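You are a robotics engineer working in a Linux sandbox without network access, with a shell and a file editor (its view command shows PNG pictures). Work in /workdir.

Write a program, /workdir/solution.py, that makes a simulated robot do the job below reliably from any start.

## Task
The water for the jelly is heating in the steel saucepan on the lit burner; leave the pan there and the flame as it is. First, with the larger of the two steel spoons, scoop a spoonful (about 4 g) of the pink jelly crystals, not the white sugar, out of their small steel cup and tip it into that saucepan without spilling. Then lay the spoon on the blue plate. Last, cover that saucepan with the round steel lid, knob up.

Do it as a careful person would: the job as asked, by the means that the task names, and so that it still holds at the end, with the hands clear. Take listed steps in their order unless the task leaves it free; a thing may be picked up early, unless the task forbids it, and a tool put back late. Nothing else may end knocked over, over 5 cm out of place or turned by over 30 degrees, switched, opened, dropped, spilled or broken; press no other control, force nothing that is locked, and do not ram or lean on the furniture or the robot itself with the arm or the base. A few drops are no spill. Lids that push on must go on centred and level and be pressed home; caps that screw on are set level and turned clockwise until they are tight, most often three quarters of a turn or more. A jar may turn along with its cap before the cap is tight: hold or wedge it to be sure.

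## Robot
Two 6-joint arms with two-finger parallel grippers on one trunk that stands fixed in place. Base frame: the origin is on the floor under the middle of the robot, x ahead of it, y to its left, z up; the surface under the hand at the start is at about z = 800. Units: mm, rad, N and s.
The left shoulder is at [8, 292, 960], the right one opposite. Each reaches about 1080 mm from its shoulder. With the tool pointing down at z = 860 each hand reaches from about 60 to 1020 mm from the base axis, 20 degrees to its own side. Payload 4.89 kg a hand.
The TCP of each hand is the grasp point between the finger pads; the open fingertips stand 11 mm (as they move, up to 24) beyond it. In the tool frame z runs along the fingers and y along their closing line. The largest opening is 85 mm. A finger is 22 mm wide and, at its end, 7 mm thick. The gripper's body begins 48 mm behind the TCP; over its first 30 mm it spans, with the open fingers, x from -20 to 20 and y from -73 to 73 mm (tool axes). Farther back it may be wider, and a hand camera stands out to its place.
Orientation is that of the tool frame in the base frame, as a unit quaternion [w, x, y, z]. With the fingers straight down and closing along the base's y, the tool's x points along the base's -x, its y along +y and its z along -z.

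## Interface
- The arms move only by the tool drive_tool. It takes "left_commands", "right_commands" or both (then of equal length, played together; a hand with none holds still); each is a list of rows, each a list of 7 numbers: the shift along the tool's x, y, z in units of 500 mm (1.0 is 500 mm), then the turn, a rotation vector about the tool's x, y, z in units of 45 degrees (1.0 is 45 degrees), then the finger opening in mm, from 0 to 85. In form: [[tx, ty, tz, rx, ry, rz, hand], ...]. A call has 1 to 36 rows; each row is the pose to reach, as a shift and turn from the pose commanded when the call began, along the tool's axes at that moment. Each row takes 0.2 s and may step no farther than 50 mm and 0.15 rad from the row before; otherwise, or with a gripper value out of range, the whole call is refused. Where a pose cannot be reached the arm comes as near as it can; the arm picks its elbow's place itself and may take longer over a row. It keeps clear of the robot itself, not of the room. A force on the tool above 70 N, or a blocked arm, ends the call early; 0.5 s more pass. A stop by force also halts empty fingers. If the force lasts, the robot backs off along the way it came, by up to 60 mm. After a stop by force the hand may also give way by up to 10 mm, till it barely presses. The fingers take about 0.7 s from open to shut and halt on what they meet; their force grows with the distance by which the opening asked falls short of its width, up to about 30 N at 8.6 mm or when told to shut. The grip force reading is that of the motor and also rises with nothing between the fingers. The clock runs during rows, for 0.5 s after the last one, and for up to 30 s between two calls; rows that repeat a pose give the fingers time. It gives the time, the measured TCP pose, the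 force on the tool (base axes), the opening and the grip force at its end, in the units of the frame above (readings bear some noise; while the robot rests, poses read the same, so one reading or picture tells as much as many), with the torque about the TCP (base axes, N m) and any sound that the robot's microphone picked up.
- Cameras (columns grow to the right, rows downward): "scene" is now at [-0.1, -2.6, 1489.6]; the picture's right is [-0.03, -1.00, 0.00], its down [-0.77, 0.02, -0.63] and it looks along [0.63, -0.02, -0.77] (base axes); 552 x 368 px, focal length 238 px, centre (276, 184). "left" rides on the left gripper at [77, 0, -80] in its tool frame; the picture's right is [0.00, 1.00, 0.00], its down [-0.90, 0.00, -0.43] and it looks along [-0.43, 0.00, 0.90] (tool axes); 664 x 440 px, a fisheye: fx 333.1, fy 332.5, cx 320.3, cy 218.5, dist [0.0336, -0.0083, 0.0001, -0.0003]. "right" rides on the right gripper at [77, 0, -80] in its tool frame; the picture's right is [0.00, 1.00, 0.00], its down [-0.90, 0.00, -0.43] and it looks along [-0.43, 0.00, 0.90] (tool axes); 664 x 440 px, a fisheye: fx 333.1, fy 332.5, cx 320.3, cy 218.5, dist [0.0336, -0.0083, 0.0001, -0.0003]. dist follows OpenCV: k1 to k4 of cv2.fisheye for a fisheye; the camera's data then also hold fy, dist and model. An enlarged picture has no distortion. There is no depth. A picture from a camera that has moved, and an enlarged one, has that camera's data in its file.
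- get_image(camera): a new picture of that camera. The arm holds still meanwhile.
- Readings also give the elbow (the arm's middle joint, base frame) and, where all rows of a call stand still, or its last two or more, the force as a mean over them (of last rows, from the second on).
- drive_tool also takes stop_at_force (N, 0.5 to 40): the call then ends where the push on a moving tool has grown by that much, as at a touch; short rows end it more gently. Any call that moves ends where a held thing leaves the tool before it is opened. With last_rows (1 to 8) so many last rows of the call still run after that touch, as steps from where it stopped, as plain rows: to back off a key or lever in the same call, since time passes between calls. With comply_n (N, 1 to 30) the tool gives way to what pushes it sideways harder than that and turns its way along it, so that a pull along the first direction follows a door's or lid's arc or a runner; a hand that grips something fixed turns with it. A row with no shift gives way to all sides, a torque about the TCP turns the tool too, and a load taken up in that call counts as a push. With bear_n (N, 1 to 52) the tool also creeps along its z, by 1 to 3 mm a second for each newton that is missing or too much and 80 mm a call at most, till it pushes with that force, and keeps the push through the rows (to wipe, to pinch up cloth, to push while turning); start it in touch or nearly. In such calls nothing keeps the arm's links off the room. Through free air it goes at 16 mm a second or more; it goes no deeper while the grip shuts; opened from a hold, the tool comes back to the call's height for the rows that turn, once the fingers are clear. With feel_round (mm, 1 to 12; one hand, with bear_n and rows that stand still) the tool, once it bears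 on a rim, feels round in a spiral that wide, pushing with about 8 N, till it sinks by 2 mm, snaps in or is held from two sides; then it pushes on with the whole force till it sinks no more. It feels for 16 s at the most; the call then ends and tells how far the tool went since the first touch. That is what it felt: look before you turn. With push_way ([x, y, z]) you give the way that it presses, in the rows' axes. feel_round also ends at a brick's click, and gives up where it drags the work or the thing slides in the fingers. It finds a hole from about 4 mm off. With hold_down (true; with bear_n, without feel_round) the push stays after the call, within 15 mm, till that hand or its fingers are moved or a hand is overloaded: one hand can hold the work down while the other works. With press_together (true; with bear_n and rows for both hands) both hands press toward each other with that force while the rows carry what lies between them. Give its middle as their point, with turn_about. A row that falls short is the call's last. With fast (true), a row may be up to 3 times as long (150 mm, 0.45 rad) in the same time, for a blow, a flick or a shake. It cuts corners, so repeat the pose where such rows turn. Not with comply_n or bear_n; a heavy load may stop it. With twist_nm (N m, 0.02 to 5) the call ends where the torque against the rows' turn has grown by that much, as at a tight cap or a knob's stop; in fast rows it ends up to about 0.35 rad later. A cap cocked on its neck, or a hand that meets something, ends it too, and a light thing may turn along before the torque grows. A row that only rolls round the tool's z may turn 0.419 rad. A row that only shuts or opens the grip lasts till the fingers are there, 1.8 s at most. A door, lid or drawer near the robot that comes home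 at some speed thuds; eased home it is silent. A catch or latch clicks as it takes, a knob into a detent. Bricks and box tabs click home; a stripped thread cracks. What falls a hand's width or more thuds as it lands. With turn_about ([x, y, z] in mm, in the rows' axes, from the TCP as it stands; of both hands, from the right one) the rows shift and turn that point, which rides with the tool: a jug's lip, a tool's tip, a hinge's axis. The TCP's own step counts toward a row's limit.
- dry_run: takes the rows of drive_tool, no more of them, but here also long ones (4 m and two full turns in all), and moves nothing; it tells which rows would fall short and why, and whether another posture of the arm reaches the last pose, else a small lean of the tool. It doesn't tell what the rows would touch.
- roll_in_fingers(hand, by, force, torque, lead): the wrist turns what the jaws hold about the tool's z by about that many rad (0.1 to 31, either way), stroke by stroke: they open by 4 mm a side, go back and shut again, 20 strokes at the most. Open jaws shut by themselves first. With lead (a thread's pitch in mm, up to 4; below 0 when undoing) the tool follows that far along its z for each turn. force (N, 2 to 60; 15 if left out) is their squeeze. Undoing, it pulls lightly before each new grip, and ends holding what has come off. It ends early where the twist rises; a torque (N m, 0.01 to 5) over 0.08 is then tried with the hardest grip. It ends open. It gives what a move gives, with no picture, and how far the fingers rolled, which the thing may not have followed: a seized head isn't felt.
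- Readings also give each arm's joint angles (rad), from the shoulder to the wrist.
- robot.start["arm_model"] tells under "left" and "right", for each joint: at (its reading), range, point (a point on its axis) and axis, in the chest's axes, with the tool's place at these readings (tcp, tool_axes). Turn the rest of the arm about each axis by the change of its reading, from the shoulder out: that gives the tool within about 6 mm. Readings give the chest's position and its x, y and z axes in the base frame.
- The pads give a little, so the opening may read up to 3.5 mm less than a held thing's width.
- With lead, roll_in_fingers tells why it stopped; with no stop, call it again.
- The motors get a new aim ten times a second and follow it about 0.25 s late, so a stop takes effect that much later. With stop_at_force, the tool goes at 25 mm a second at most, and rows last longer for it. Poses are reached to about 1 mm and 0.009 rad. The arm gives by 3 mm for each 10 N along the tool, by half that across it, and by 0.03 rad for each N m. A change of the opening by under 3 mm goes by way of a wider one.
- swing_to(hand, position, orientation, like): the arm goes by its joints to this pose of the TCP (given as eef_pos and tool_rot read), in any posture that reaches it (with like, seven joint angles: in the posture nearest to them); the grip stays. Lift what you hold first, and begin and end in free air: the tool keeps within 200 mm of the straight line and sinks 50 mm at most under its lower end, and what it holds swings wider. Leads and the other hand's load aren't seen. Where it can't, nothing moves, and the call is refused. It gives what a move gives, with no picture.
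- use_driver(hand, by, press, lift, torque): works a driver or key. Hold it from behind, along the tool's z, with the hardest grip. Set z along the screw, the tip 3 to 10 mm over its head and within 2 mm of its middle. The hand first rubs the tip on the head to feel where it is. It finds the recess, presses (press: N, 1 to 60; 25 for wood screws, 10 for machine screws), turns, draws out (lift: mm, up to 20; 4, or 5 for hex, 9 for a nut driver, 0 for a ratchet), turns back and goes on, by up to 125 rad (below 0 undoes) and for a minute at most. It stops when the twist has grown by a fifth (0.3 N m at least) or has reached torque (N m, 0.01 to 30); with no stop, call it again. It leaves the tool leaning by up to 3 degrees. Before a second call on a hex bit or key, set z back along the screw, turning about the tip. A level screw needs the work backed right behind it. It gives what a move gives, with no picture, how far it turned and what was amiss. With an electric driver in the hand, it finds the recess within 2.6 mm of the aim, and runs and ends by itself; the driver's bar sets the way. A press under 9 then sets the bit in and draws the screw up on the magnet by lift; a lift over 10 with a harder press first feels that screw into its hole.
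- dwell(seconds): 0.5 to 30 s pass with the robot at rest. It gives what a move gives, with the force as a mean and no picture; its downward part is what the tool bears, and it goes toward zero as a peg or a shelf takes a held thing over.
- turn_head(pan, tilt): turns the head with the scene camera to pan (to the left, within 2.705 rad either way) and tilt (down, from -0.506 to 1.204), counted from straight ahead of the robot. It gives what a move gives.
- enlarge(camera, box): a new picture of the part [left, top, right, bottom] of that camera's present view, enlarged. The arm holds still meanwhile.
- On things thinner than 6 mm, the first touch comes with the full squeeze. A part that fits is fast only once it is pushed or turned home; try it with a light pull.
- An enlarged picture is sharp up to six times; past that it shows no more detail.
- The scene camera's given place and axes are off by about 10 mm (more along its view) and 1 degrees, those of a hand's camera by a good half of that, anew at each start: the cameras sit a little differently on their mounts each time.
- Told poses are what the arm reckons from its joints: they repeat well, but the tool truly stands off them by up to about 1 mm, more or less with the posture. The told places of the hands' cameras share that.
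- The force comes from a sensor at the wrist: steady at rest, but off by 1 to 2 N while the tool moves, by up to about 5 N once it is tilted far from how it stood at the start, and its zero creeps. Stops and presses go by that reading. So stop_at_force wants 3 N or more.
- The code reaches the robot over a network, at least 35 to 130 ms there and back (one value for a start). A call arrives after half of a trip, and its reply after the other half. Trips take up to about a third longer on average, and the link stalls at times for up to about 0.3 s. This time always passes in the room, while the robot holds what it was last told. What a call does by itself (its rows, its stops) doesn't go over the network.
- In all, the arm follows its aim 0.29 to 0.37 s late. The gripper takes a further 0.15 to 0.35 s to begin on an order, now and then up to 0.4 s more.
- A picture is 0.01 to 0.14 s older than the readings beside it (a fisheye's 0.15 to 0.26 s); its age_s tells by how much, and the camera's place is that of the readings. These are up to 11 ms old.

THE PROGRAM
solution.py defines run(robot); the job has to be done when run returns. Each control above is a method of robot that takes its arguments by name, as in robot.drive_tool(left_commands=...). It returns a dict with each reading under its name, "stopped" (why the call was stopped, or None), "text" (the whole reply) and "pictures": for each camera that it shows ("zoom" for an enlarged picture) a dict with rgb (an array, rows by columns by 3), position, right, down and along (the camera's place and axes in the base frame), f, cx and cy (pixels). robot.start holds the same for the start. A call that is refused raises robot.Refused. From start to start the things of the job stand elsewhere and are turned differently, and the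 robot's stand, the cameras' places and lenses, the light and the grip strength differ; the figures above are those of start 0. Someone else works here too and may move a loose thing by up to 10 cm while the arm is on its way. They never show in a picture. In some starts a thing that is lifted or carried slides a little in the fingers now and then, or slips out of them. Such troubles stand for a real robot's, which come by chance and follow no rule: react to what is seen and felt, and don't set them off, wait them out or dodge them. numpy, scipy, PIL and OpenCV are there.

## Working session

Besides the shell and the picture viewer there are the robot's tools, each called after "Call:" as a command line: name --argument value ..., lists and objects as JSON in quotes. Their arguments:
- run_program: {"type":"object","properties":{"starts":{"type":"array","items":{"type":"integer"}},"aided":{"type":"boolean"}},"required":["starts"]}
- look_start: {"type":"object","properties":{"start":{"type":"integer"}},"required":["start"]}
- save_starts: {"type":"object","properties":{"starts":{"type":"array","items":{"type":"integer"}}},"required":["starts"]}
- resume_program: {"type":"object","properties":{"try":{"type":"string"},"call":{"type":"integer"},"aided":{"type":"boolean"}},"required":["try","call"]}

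Start 0 reads:
time: 0.0
left_eef_pos: [355.0, 156.5, 1277.9]
left_tool_rot: [0.0, 0.0, 1.0, 0.0]
left_contact_force: [0.0, 0.0, 0.0]
left_torque: [0.0, 0.0, 0.0]
left_gripper_width: 85.2
left_finger_force: 0.0
left_joint angles: [0.382, -0.218, 0.0, 1.41, 1.192, 1.571, 0.382]
left_elbow: [-27.9, 448.0, 1375.2]
right_eef_pos: [448.9, -155.1, 1234.6]
right_tool_rot: [0.002, 0.002, 1.0, 0.0]
right_contact_force: [0.0, 0.0, 0.0]
right_torque: [0.0, 0.0, 0.0]
right_gripper_width: 85.2
right_finger_force: 0.1
right_joint angles: [0.311, -0.072, 0.0, 1.403, 1.335, 1.571, 0.314]
right_elbow: [28.9, -423.0, 1383.9]
chest position: [0.1, 0.1, 959.9]
chest axes: [[1.0, -0.0002, 0.0], [0.0002, 1.0, 0.0], [0.0, 0.0, 1.0]]
head pan, tilt: [-0.03, 0.883]
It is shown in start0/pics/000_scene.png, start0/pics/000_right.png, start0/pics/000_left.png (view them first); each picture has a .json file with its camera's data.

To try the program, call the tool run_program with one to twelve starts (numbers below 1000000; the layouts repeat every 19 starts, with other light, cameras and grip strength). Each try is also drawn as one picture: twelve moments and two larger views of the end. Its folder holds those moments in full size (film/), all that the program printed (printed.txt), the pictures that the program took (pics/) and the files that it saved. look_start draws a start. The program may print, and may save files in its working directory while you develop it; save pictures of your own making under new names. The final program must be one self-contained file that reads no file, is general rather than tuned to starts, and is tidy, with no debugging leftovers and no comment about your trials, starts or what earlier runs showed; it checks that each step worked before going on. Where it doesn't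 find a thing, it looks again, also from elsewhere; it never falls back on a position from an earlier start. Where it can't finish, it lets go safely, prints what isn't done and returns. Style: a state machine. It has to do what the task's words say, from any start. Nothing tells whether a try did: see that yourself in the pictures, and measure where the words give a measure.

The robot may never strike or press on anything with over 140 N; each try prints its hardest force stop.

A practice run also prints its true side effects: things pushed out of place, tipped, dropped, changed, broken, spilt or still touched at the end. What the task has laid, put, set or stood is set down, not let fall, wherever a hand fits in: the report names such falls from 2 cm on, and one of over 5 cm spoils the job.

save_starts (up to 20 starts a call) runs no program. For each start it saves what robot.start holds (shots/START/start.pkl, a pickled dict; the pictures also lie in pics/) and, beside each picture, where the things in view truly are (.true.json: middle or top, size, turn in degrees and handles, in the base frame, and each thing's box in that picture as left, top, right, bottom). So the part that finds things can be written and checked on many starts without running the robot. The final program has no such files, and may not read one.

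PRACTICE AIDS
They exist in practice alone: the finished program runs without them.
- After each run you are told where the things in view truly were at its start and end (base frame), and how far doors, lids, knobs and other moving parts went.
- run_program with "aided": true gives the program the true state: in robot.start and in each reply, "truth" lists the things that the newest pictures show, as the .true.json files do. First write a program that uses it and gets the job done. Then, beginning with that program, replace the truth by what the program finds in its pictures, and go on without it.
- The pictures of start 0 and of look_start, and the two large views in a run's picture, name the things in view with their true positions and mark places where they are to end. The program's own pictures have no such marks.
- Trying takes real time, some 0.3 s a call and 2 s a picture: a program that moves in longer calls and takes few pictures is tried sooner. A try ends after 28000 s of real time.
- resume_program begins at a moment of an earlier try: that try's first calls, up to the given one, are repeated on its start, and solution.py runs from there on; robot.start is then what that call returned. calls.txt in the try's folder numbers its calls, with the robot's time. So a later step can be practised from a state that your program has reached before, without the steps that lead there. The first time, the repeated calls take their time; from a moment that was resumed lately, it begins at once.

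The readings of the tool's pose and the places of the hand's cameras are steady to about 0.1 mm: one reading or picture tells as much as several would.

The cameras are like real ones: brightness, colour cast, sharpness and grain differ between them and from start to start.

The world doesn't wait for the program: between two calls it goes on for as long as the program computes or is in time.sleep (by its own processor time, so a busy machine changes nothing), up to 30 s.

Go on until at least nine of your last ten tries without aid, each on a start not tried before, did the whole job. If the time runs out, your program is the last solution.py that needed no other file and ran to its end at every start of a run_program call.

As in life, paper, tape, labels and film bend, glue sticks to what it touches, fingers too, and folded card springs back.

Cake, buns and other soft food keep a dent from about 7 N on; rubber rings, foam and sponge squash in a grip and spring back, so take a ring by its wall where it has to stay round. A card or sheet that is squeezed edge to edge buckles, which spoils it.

```bash
cd /workdir; ls -laR . | head -50; cat start0/pics/*.json; nproc; free -g; python3 -c "import cv2, numpy, scipy; print(cv2.__version__, numpy.__version__, scipy.__version__)"; pip list 2>/dev/null
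```

```text
.:
total 16
drwxr-xr-x  4 agent agent 4096 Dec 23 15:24 .
drwxr-xr-x 22 root  root  4096 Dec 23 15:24 ..
drwxr-xr-x  2 agent agent 4096 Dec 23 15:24 pics
drwxr-xr-x  3 agent agent 4096 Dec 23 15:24 start0

./pics:
total 8
drwxr-xr-x 2 agent agent 4096 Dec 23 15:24 .
drwxr-xr-x 4 agent agent 4096 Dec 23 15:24 ..

./start0:
total 12
drwxr-xr-x 3 agent agent 4096 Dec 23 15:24 .
drwxr-xr-x 4 agent agent 4096 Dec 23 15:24 ..
drwxr-xr-x 2 agent agent 4096 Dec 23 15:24 pics

./start0/pics:
total 1140
drwxr-xr-x 2 agent agent   4096 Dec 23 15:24 .
drwxr-xr-x 3 agent agent   4096 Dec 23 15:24 ..
-rw-r--r-- 1 agent agent    271 Jan  1  1970 000_left.json
-rw-r--r-- 1 agent agent 439152 Jan  1  1970 000_left.png
-rw-r--r-- 1 agent agent    272 Jan  1  1970 000_right.json
-rw-r--r-- 1 agent agent 363386 Jan  1  1970 000_right.png
-rw-r--r-- 1 agent agent    195 Jan  1  1970 000_scene.json
-rw-r--r-- 1 agent agent 339831 Jan  1  1970 000_scene.png
{"position": [277.5, 156.3, 1357.4], "right": [0.0007, 1.0, -0.0026], "down": [0.9023, 0.0004, 0.4312], "along": [0.4312, -0.0026, -0.9023], "f": 333.1, "cx": 320.3, "cy": 218.5, "fy": 332.5, "dist": [0.0336, -0.0083, 0.0001, -0.0003], "model": "fisheye", "age_s": 0.201}{"position": [371.5, -155.4, 1315.1], "right": [0.0049, 1.0, -0.0014], "down": [0.9012, -0.0038, 0.4333], "along": [0.4333, -0.0035, -0.9012], "f": 333.1, "cx": 320.3, "cy": 218.5, "fy": 332.5, "dist": [0.0336, -0.0083, 0.0001, -0.0003], "model": "fisheye", "age_s": 0.22}{"position": [-0.1, -2.6, 1489.6], "right": [-0.0302, -0.9995, 0.0], "down": [-0.7729, 0.0234, -0.6341], "along": [0.6338, -0.0192, -0.7733], "f": 237.6, "cx": 276.0, "cy": 184.0, "age_s": 0.102}2
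               total        used        free      shared  buff/cache   available
Mem:               3           0           3           0           0           3
Swap:              0           0           0
4.12.0 2.3.5 1.16.1
```

View /workdir/start0/pics/000_scene.png

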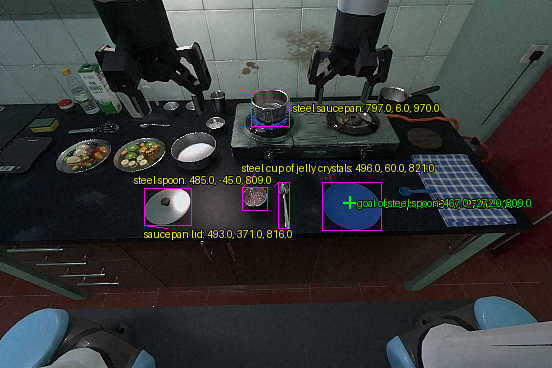

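View /workdir/start0/pics/000_right.png

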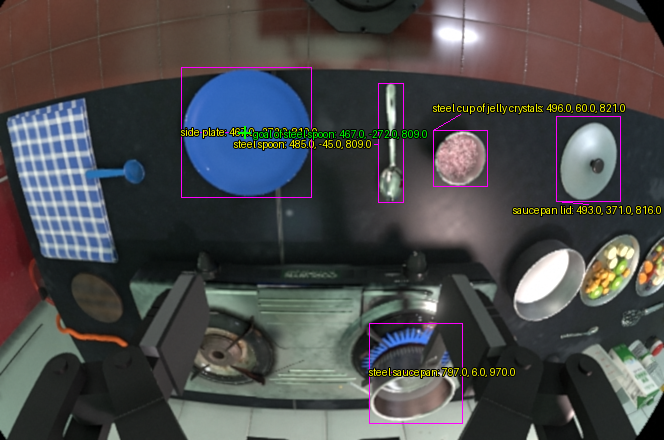

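View /workdir/start0/pics/000_left.png

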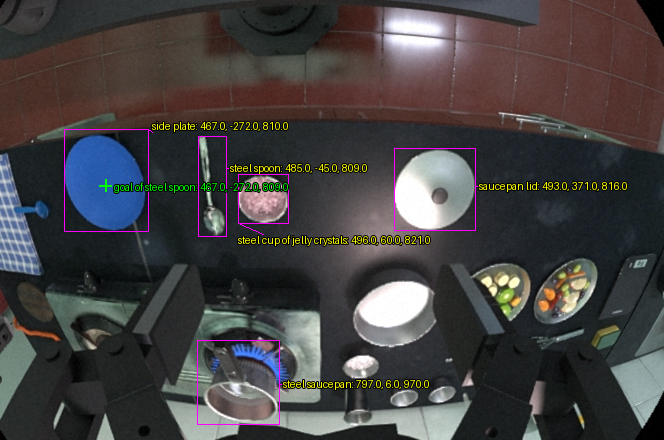

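Call:
save_starts --starts '[0,1,2,3,4,5,6,7,8,9,10,11,12,13,14,15,16,17,18]'

```text
shots/0: start.pkl, pics/000_scene.true.json, pics/000_right.true.json, pics/000_left.true.json
shots/1: start.pkl, pics/000_scene.true.json, pics/000_right.true.json, pics/000_left.true.json
shots/2: start.pkl, pics/000_scene.true.json, pics/000_right.true.json, pics/000_left.true.json
shots/3: start.pkl, pics/000_scene.true.json, pics/000_right.true.json, pics/000_left.true.json
shots/4: start.pkl, pics/000_scene.true.json, pics/000_right.true.json, pics/000_left.true.json
shots/5: start.pkl, pics/000_scene.true.json, pics/000_right.true.json, pics/000_left.true.json
shots/6: start.pkl, pics/000_scene.true.json, pics/000_right.true.json, pics/000_left.true.json
shots/7: start.pkl, pics/000_scene.true.json, pics/000_right.true.json, pics/000_left.true.json
shots/8: start.pkl, pics/000_scene.true.json, pics/000_right.true.json, pics/000_left.true.json
shots/9: start.pkl, pics/000_scene.true.json, pics/000_right.true.json, pics/000_left.true.json
shots/10: start.pkl, pics/000_scene.true.json, pics/000_right.true.json, pics/000_left.true.json
shots/11: start.pkl, pics/000_scene.true.json, pics/000_right.true.json, pics/000_left.true.json
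shots/12: start.pkl, pics/000_scene.true.json, pics/000_right.true.json, pics/000_left.true.json
shots/13: start.pkl, pics/000_scene.true.json, pics/000_right.true.json, pics/000_left.true.json
shots/14: start.pkl, pics/000_scene.true.json, pics/000_right.true.json, pics/000_left.true.json
shots/15: start.pkl, pics/000_scene.true.json, pics/000_right.true.json, pics/000_left.true.json
shots/16: start.pkl, pics/000_scene.true.json, pics/000_right.true.json, pics/000_left.true.json
shots/17: start.pkl, pics/000_scene.true.json, pics/000_right.true.json, pics/000_left.true.json
shots/18: start.pkl, pics/000_scene.true.json, pics/000_right.true.json, pics/000_left.true.json
```

```bash
cd /workdir; ls -R shots/0; for f in shots/0/pics/*.true.json; do echo $f; cat $f; echo; done; python3 -c "
import pickle,pprint
d=pickle.load(open('shots/0/start.pkl','rb'))
for k,v in d.items():
    if k=='pictures':
        for c,p in v.items():
            print(c,{a:(b.shape if a=='rgb' else b) for a,b in p.items()})
    else: print(k,':',v)
"
```

```text
shots/0:
pics
start.pkl

shots/0/pics:
000_left.json
000_left.png
000_left.true.json
000_right.json
000_right.png
000_right.true.json
000_scene.json
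000_scene.png
000_scene.true.json
shots/0/pics/000_left.true.json
{"time_s": 0.0, "things": [{"name": "steel spoon", "centre": [485.0, -45.0, 809.0], "size": [189.0, 39.0, 18.0], "yaw": 3.0, "tilt": 0, "foot_top_z": [800.0, 818.0], "handles": [[459.0, -46.0, 808.0]], "box": [198, 136, 226, 236]}, {"name": "steel cup of jelly crystals", "centre": [496.0, 60.0, 821.0], "size": [82.0, 82.0, 43.0], "yaw": 147.0, "tilt": 0, "foot_top_z": [800.0, 843.0], "box": [238, 174, 288, 223]}, {"name": "steel saucepan", "centre": [797.0, 6.0, 970.0], "size": [286.0, 147.0, 115.0], "yaw": 175.0, "tilt": 0, "foot_top_z": [912.0, 1027.0], "handles": [[716.0, 7.0, 1006.0]], "box": [197, 340, 279, 424]}, {"name": "side plate", "centre": [467.0, -272.0, 810.0], "size": [200.0, 197.0, 20.0], "yaw": -16.0, "tilt": 0, "foot_top_z": [800.0, 820.0], "box": [64, 129, 148, 231]}, {"name": "saucepan lid", "centre": [493.0, 371.0, 816.0], "size": [156.0, 156.0, 33.0], "yaw": -9.0, "tilt": 0, "foot_top_z": [800.0, 833.0], "handles": [[493.0, 371.0, 827.0]], "box": [394, 148, 475, 230]}]}
shots/0/pics/000_right.true.json
{"time_s": 0.0, "things": [{"name": "steel spoon", "centre": [485.0, -45.0, 809.0], "size": [189.0, 39.0, 18.0], "yaw": 3.0, "tilt": 0, "foot_top_z": [800.0, 818.0], "handles": [[459.0, -46.0, 808.0]], "box": [378, 83, 403, 202]}, {"name": "steel cup of jelly crystals", "centre": [496.0, 60.0, 821.0], "size": [82.0, 82.0, 43.0], "yaw": 147.0, "tilt": 0, "foot_top_z": [800.0, 843.0], "box": [433, 130, 487, 186]}, {"name": "steel saucepan", "centre": [797.0, 6.0, 970.0], "size": [286.0, 147.0, 115.0], "yaw": 175.0, "tilt": 0, "foot_top_z": [912.0, 1027.0], "handles": [[716.0, 7.0, 1006.0]], "box": [369, 323, 462, 423]}, {"name": "side plate", "centre": [467.0, -272.0, 810.0], "size": [200.0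, 197.0, 20.0], "yaw": -16.0, "tilt": 0, "foot_top_z": [800.0, 820.0], "box": [181, 67, 311, 197]}, {"name": "saucepan lid", "centre": [493.0, 371.0, 816.0], "size": [156.0, 156.0, 33.0], "yaw": -9.0, "tilt": 0, "foot_top_z": [800.0, 833.0], "handles": [[493.0, 371.0, 827.0]], "box": [556, 116, 620, 201]}]}
shots/0/pics/000_scene.true.json
{"time_s": 0.0, "things": [{"name": "steel spoon", "centre": [485.0, -45.0, 809.0], "size": [189.0, 39.0, 18.0], "yaw": 3.0, "tilt": 0, "foot_top_z": [800.0, 818.0], "handles": [[459.0, -46.0, 808.0]], "box": [278, 182, 289, 228]}, {"name": "steel cup of jelly crystals", "centre": [496.0, 60.0, 821.0], "size": [82.0, 82.0, 43.0], "yaw": 147.0, "tilt": 0, "foot_top_z": [800.0, 843.0], "box": [242, 187, 267, 210]}, {"name": "steel saucepan", "centre": [797.0, 6.0, 970.0], "size": [286.0, 147.0, 115.0], "yaw": 175.0, "tilt": 0, "foot_top_z": [912.0, 1027.0], "handles": [[716.0, 7.0, 1006.0]], "box": [251, 89, 289, 126]}, {"name": "side plate", "centre": [467.0, -272.0, 810.0], "size": [200.0, 197.0, 20.0], "yaw": -16.0, "tilt": 0, "foot_top_z": [800.0, 820.0], "box": [322, 182, 381, 230]}, {"name": "saucepan lid", "centre": [493.0, 371.0, 816.0], "size": [156.0, 156.0, 33.0], "yaw": -9.0, "tilt": 0, "foot_top_z": [800.0, 833.0], "handles": [[493.0, 371.0, 827.0]], "box": [144, 188, 191, 225]}]}
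stopped : None
text : time: 0.0
left_eef_pos: [355.0, 156.5, 1277.9]
left_tool_rot: [0.0, 0.0, 1.0, 0.0]
left_contact_force: [0.0, 0.0, 0.0]
left_torque: [0.0, 0.0, 0.0]
left_gripper_width: 85.2
left_finger_force: 0.0
left_joint angles: [0.382, -0.218, 0.0, 1.41, 1.192, 1.571, 0.382]
left_elbow: [-27.9, 448.0, 1375.2]
right_eef_pos: [448.9, -155.1, 1234.6]
right_tool_rot: [0.002, 0.002, 1.0, 0.0]
right_contact_force: [0.0, 0.0, 0.0]
right_torque: [0.0, 0.0, 0.0]
right_gripper_width: 85.2
right_finger_force: 0.1
right_joint angles: [0.311, -0.072, 0.0, 1.403, 1.335, 1.571, 0.314]
right_elbow: [28.9, -423.0, 1383.9]
chest position: [0.1, 0.1, 959.9]
chest axes: [[1.0, -0.0002, 0.0], [0.0002, 1.0, 0.0], [0.0, 0.0, 1.0]]
head pan, tilt: [-0.03, 0.883]
time : 0.0
left_eef_pos : [355.0, 156.5, 1277.9]
left_tool_rot : [0.0, 0.0, 1.0, 0.0]
left_contact_force : [0.0, 0.0, 0.0]
left_torque : [0.0, 0.0, 0.0]
left_gripper_width : 85.2
left_finger_force : 0.0
left_joint angles : [0.382, -0.218, 0.0, 1.41, 1.192, 1.571, 0.382]
left_elbow : [-27.9, 448.0, 1375.2]
right_eef_pos : [448.9, -155.1, 1234.6]
right_tool_rot : [0.002, 0.002, 1.0, 0.0]
right_contact_force : [0.0, 0.0, 0.0]
right_torque : [0.0, 0.0, 0.0]
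right_gripper_width : 85.2
right_finger_force : 0.1
right_joint angles : [0.311, -0.072, 0.0, 1.403, 1.335, 1.571, 0.314]
right_elbow : [28.9, -423.0, 1383.9]
chest position : [0.1, 0.1, 959.9]
chest axes : [[1.0, -0.0002, 0.0], [0.0002, 1.0, 0.0], [0.0, 0.0, 1.0]]
head pan, tilt : [-0.03, 0.883]
scene {'position': array([-1.0000e-01, -2.6000e+00,  1.4896e+03]), 'right': array([-0.0302, -0.9995,  0.    ]), 'down': array([-0.7729,  0.0234, -0.6341]), 'along': array([ 0.6338, -0.0192, -0.7733]), 'f': 237.6, 'cx': 276.0, 'cy': 184.0, 'age_s': 0.102, 'rgb': (368, 552, 3)}
right {'position': array([ 371.5, -155.4, 1315.1]), 'right': array([ 0.0049,  1.    , -0.0014]), 'down': array([ 0.9012, -0.0038,  0.4333]), 'along': array([ 0.4333, -0.0035, -0.9012]), 'f': 333.1, 'cx': 320.3, 'cy': 218.5, 'fy': 332.5, 'dist': array([ 0.0336, -0.0083,  0.0001, -0.0003]), 'model': 'fisheye', 'age_s': 0.22, 'rgb': (440, 664, 3)}
left {'position': array([ 277.5,  156.3, 1357.4]), 'right': array([ 7.0e-04,  1.0e+00, -2.6e-03]), 'down': array([9.023e-01, 4.000e-04, 4.312e-01]), 'along': array([ 0.4312, -0.0026, -0.9023]), 'f': 333.1, 'cx': 320.3, 'cy': 218.5, 'fy': 332.5, 'dist': array([ 0.0336, -0.0083,  0.0001, -0.0003]), 'model': 'fisheye', 'age_s': 0.201, 'rgb': (440, 664, 3)}
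arm_model : {'left': {'at': [0.38293, -0.21886, 0.0, 1.41005, 1.19171, 1.5701, 0.3824], 'range': [[-2.96706, 2.96706], [-1.65806, 1.95477], [0.0, 0.0], [0.03491, 2.86234], [-1.15192, 4.76475], [-2.96706, 2.96706], [-3.05433, 3.05433]], 'point': [[60.0, 420.0, 0.0], [8.4, 292.0, 0.0], [8.4, 292.0, 0.0], [-28.2, 448.0, 414.9], [309.5, 311.9, 560.1], [262.0, 194.1, 560.1], [354.8, 156.7, 460.2]], 'axis': [[0.0, 0.0, -1.0], [0.3737, 0.9276, 0.0], [0.0, 0.0, 0.0], [0.3737, 0.9276, 0.0], [-0.3737, -0.9276, 0.0], [0.9276, -0.3737, 0.0006], [-0.0003, 0.0008, 1.0]], 'slides': [False, False, False, False, False, False, False], 'tcp': [354.9, 156.6, 318.1], 'tool_axes': [[-1.0, 0.0006, -0.0003], [0.0006, 1.0, -0.0008], [0.0003, -0.0008, -1.0]]}, 'right': {'at': [0.30997, -0.07121, 0.0, 1.40394, 1.33588, 1.57149, 0.31451], 'range': [[-2.96706, 2.96706], [-1.65806, 1.95477], [0.0, 0.0], [0.03491, 2.86234], [-1.15192, 4.76475], [-2.96706, 2.96706], [-3.05433, 3.05433]], 'point': [[60.0, -420.0, 0.0], [17.9, -288.6, 0.0], [17.9, -288.6, 0.0], [29.1, -422.6, 423.9], [391.9, -306.4, 516.4], [353.1, -185.4, 516.4], [448.7, -154.9, 416.7]], 'axis': [[0.0, 0.0, 1.0], [-0.3049, 0.9524, 0.0], [0.0, 0.0, 0.0], [-0.3049, 0.9524, 0.0], [0.3049, -0.9524, 0.0], [-0.9524, -0.3049, -0.0031], [0.0031, 0.0003, -1.0]], 'slides': [False, False, False, False, False, False, False], 'tcp': [449.1, -154.9, 274.6], 'tool_axes': [[-1.0, 0.0046, -0.0031], [0.0046, 1.0, 0.0004], [0.0031, 0.0003, -1.0]]}}
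```

```bash
cd /workdir; mkdir -p dev; cat > dev/summ.py <<'E'
import json,pickle,glob,sys
import numpy as np
for s in range(19):
    d=pickle.load(open(f'shots/{s}/start.pkl','rb'))
    T={}
    for c in ['scene','left','right']:
        for t in json.load(open(f'shots/{s}/pics/000_{c}.true.json'))['things']:
            T.setdefault(t['name'],t)
    print('==',s,'L',d['left_eef_pos'],d['left_tool_rot'],'R',d['right_eef_pos'],d['right_tool_rot'],d['head pan, tilt'],d['chest position'], d['pictures']['scene']['f'],d['pictures']['left']['f'])
    for n,t in sorted(T.items()):
        print('   ',n,t['centre'],t['size'],t['yaw'],t['tilt'],t['foot_top_z'],t.get('handles'))
E
python3 dev/summ.py
python3 - <<'E'
from PIL import Image
for k,rng in enumerate([range(0,6),range(6,12),range(12,19)]):
    ims=[Image.open(f'/workdir/shots/{s}/pics/000_scene.png') for s in rng]
    W=Image.new('RGB',(552*3,368*((len(ims)+2)//3)))
    for i,im in enumerate(ims): W.paste(im,(552*(i%3),368*(i//3)))
    W.save(f'/workdir/dev/sc{k}.png')
E
```

```text
== 0 L [355.0, 156.5, 1277.9] [0.0, 0.0, 1.0, 0.0] R [448.9, -155.1, 1234.6] [0.002, 0.002, 1.0, 0.0] [-0.03, 0.883] [0.1, 0.1, 959.9] 237.6 333.1
    saucepan lid [493.0, 371.0, 816.0] [156.0, 156.0, 33.0] -9.0 0 [800.0, 833.0] [[493.0, 371.0, 827.0]]
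    side plate [467.0, -272.0, 810.0] [200.0, 197.0, 20.0] -16.0 0 [800.0, 820.0] None
    steel cup of jelly crystals [496.0, 60.0, 821.0] [82.0, 82.0, 43.0] 147.0 0 [800.0, 843.0] None
    steel saucepan [797.0, 6.0, 970.0] [286.0, 147.0, 115.0] 175.0 0 [912.0, 1027.0] [[716.0, 7.0, 1006.0]]
    steel spoon [485.0, -45.0, 809.0] [189.0, 39.0, 18.0] 3.0 0 [800.0, 818.0] [[459.0, -46.0, 808.0]]
== 1 L [516.9, 217.0, 1211.8] [0.0, 0.0, 1.0, 0.0] R [452.6, -142.6, 1222.2] [0.001, 0.0, 1.0, 0.0] [-0.03, 0.766] [-0.1, -0.2, 960.1] 272.3 333.1
    saucepan lid [528.0, 299.0, 816.0] [156.0, 156.0, 33.0] -44.0 0 [800.0, 833.0] [[528.0, 299.0, 827.0]]
    side plate [575.0, -282.0, 810.0] [200.0, 197.0, 20.0] 145.0 0 [800.0, 820.0] None
    steel cup of jelly crystals [649.0, 79.0, 821.0] [82.0, 82.0, 43.0] 169.0 0 [800.0, 843.0] None
    steel saucepan [847.0, 6.0, 970.0] [286.0, 147.0, 115.0] 175.0 0 [912.0, 1027.0] [[766.0, 7.0, 1006.0]]
    steel spoon [601.0, -66.0, 809.0] [189.0, 39.0, 18.0] 26.0 0 [800.0, 818.0] [[577.0, -78.0, 808.0]]
== 2 L [448.7, 154.2, 1199.0] [0.0, 0.0, 1.0, 0.0] R [437.3, -184.3, 1252.1] [0.001, 0.0, 1.0, 0.0] [0.129, 0.792] [-0.0, 0.1, 959.8] 222.2 333.1Traceback (most recent call last):
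  File "/workdir/dev/summ.py", line 11, in <module>
    print('   ',n,t['centre'],t['size'],t['yaw'],t['tilt'],t['foot_top_z'],t.get('handles'))
                              ~^^^^^^^^
KeyError: 'size'
```

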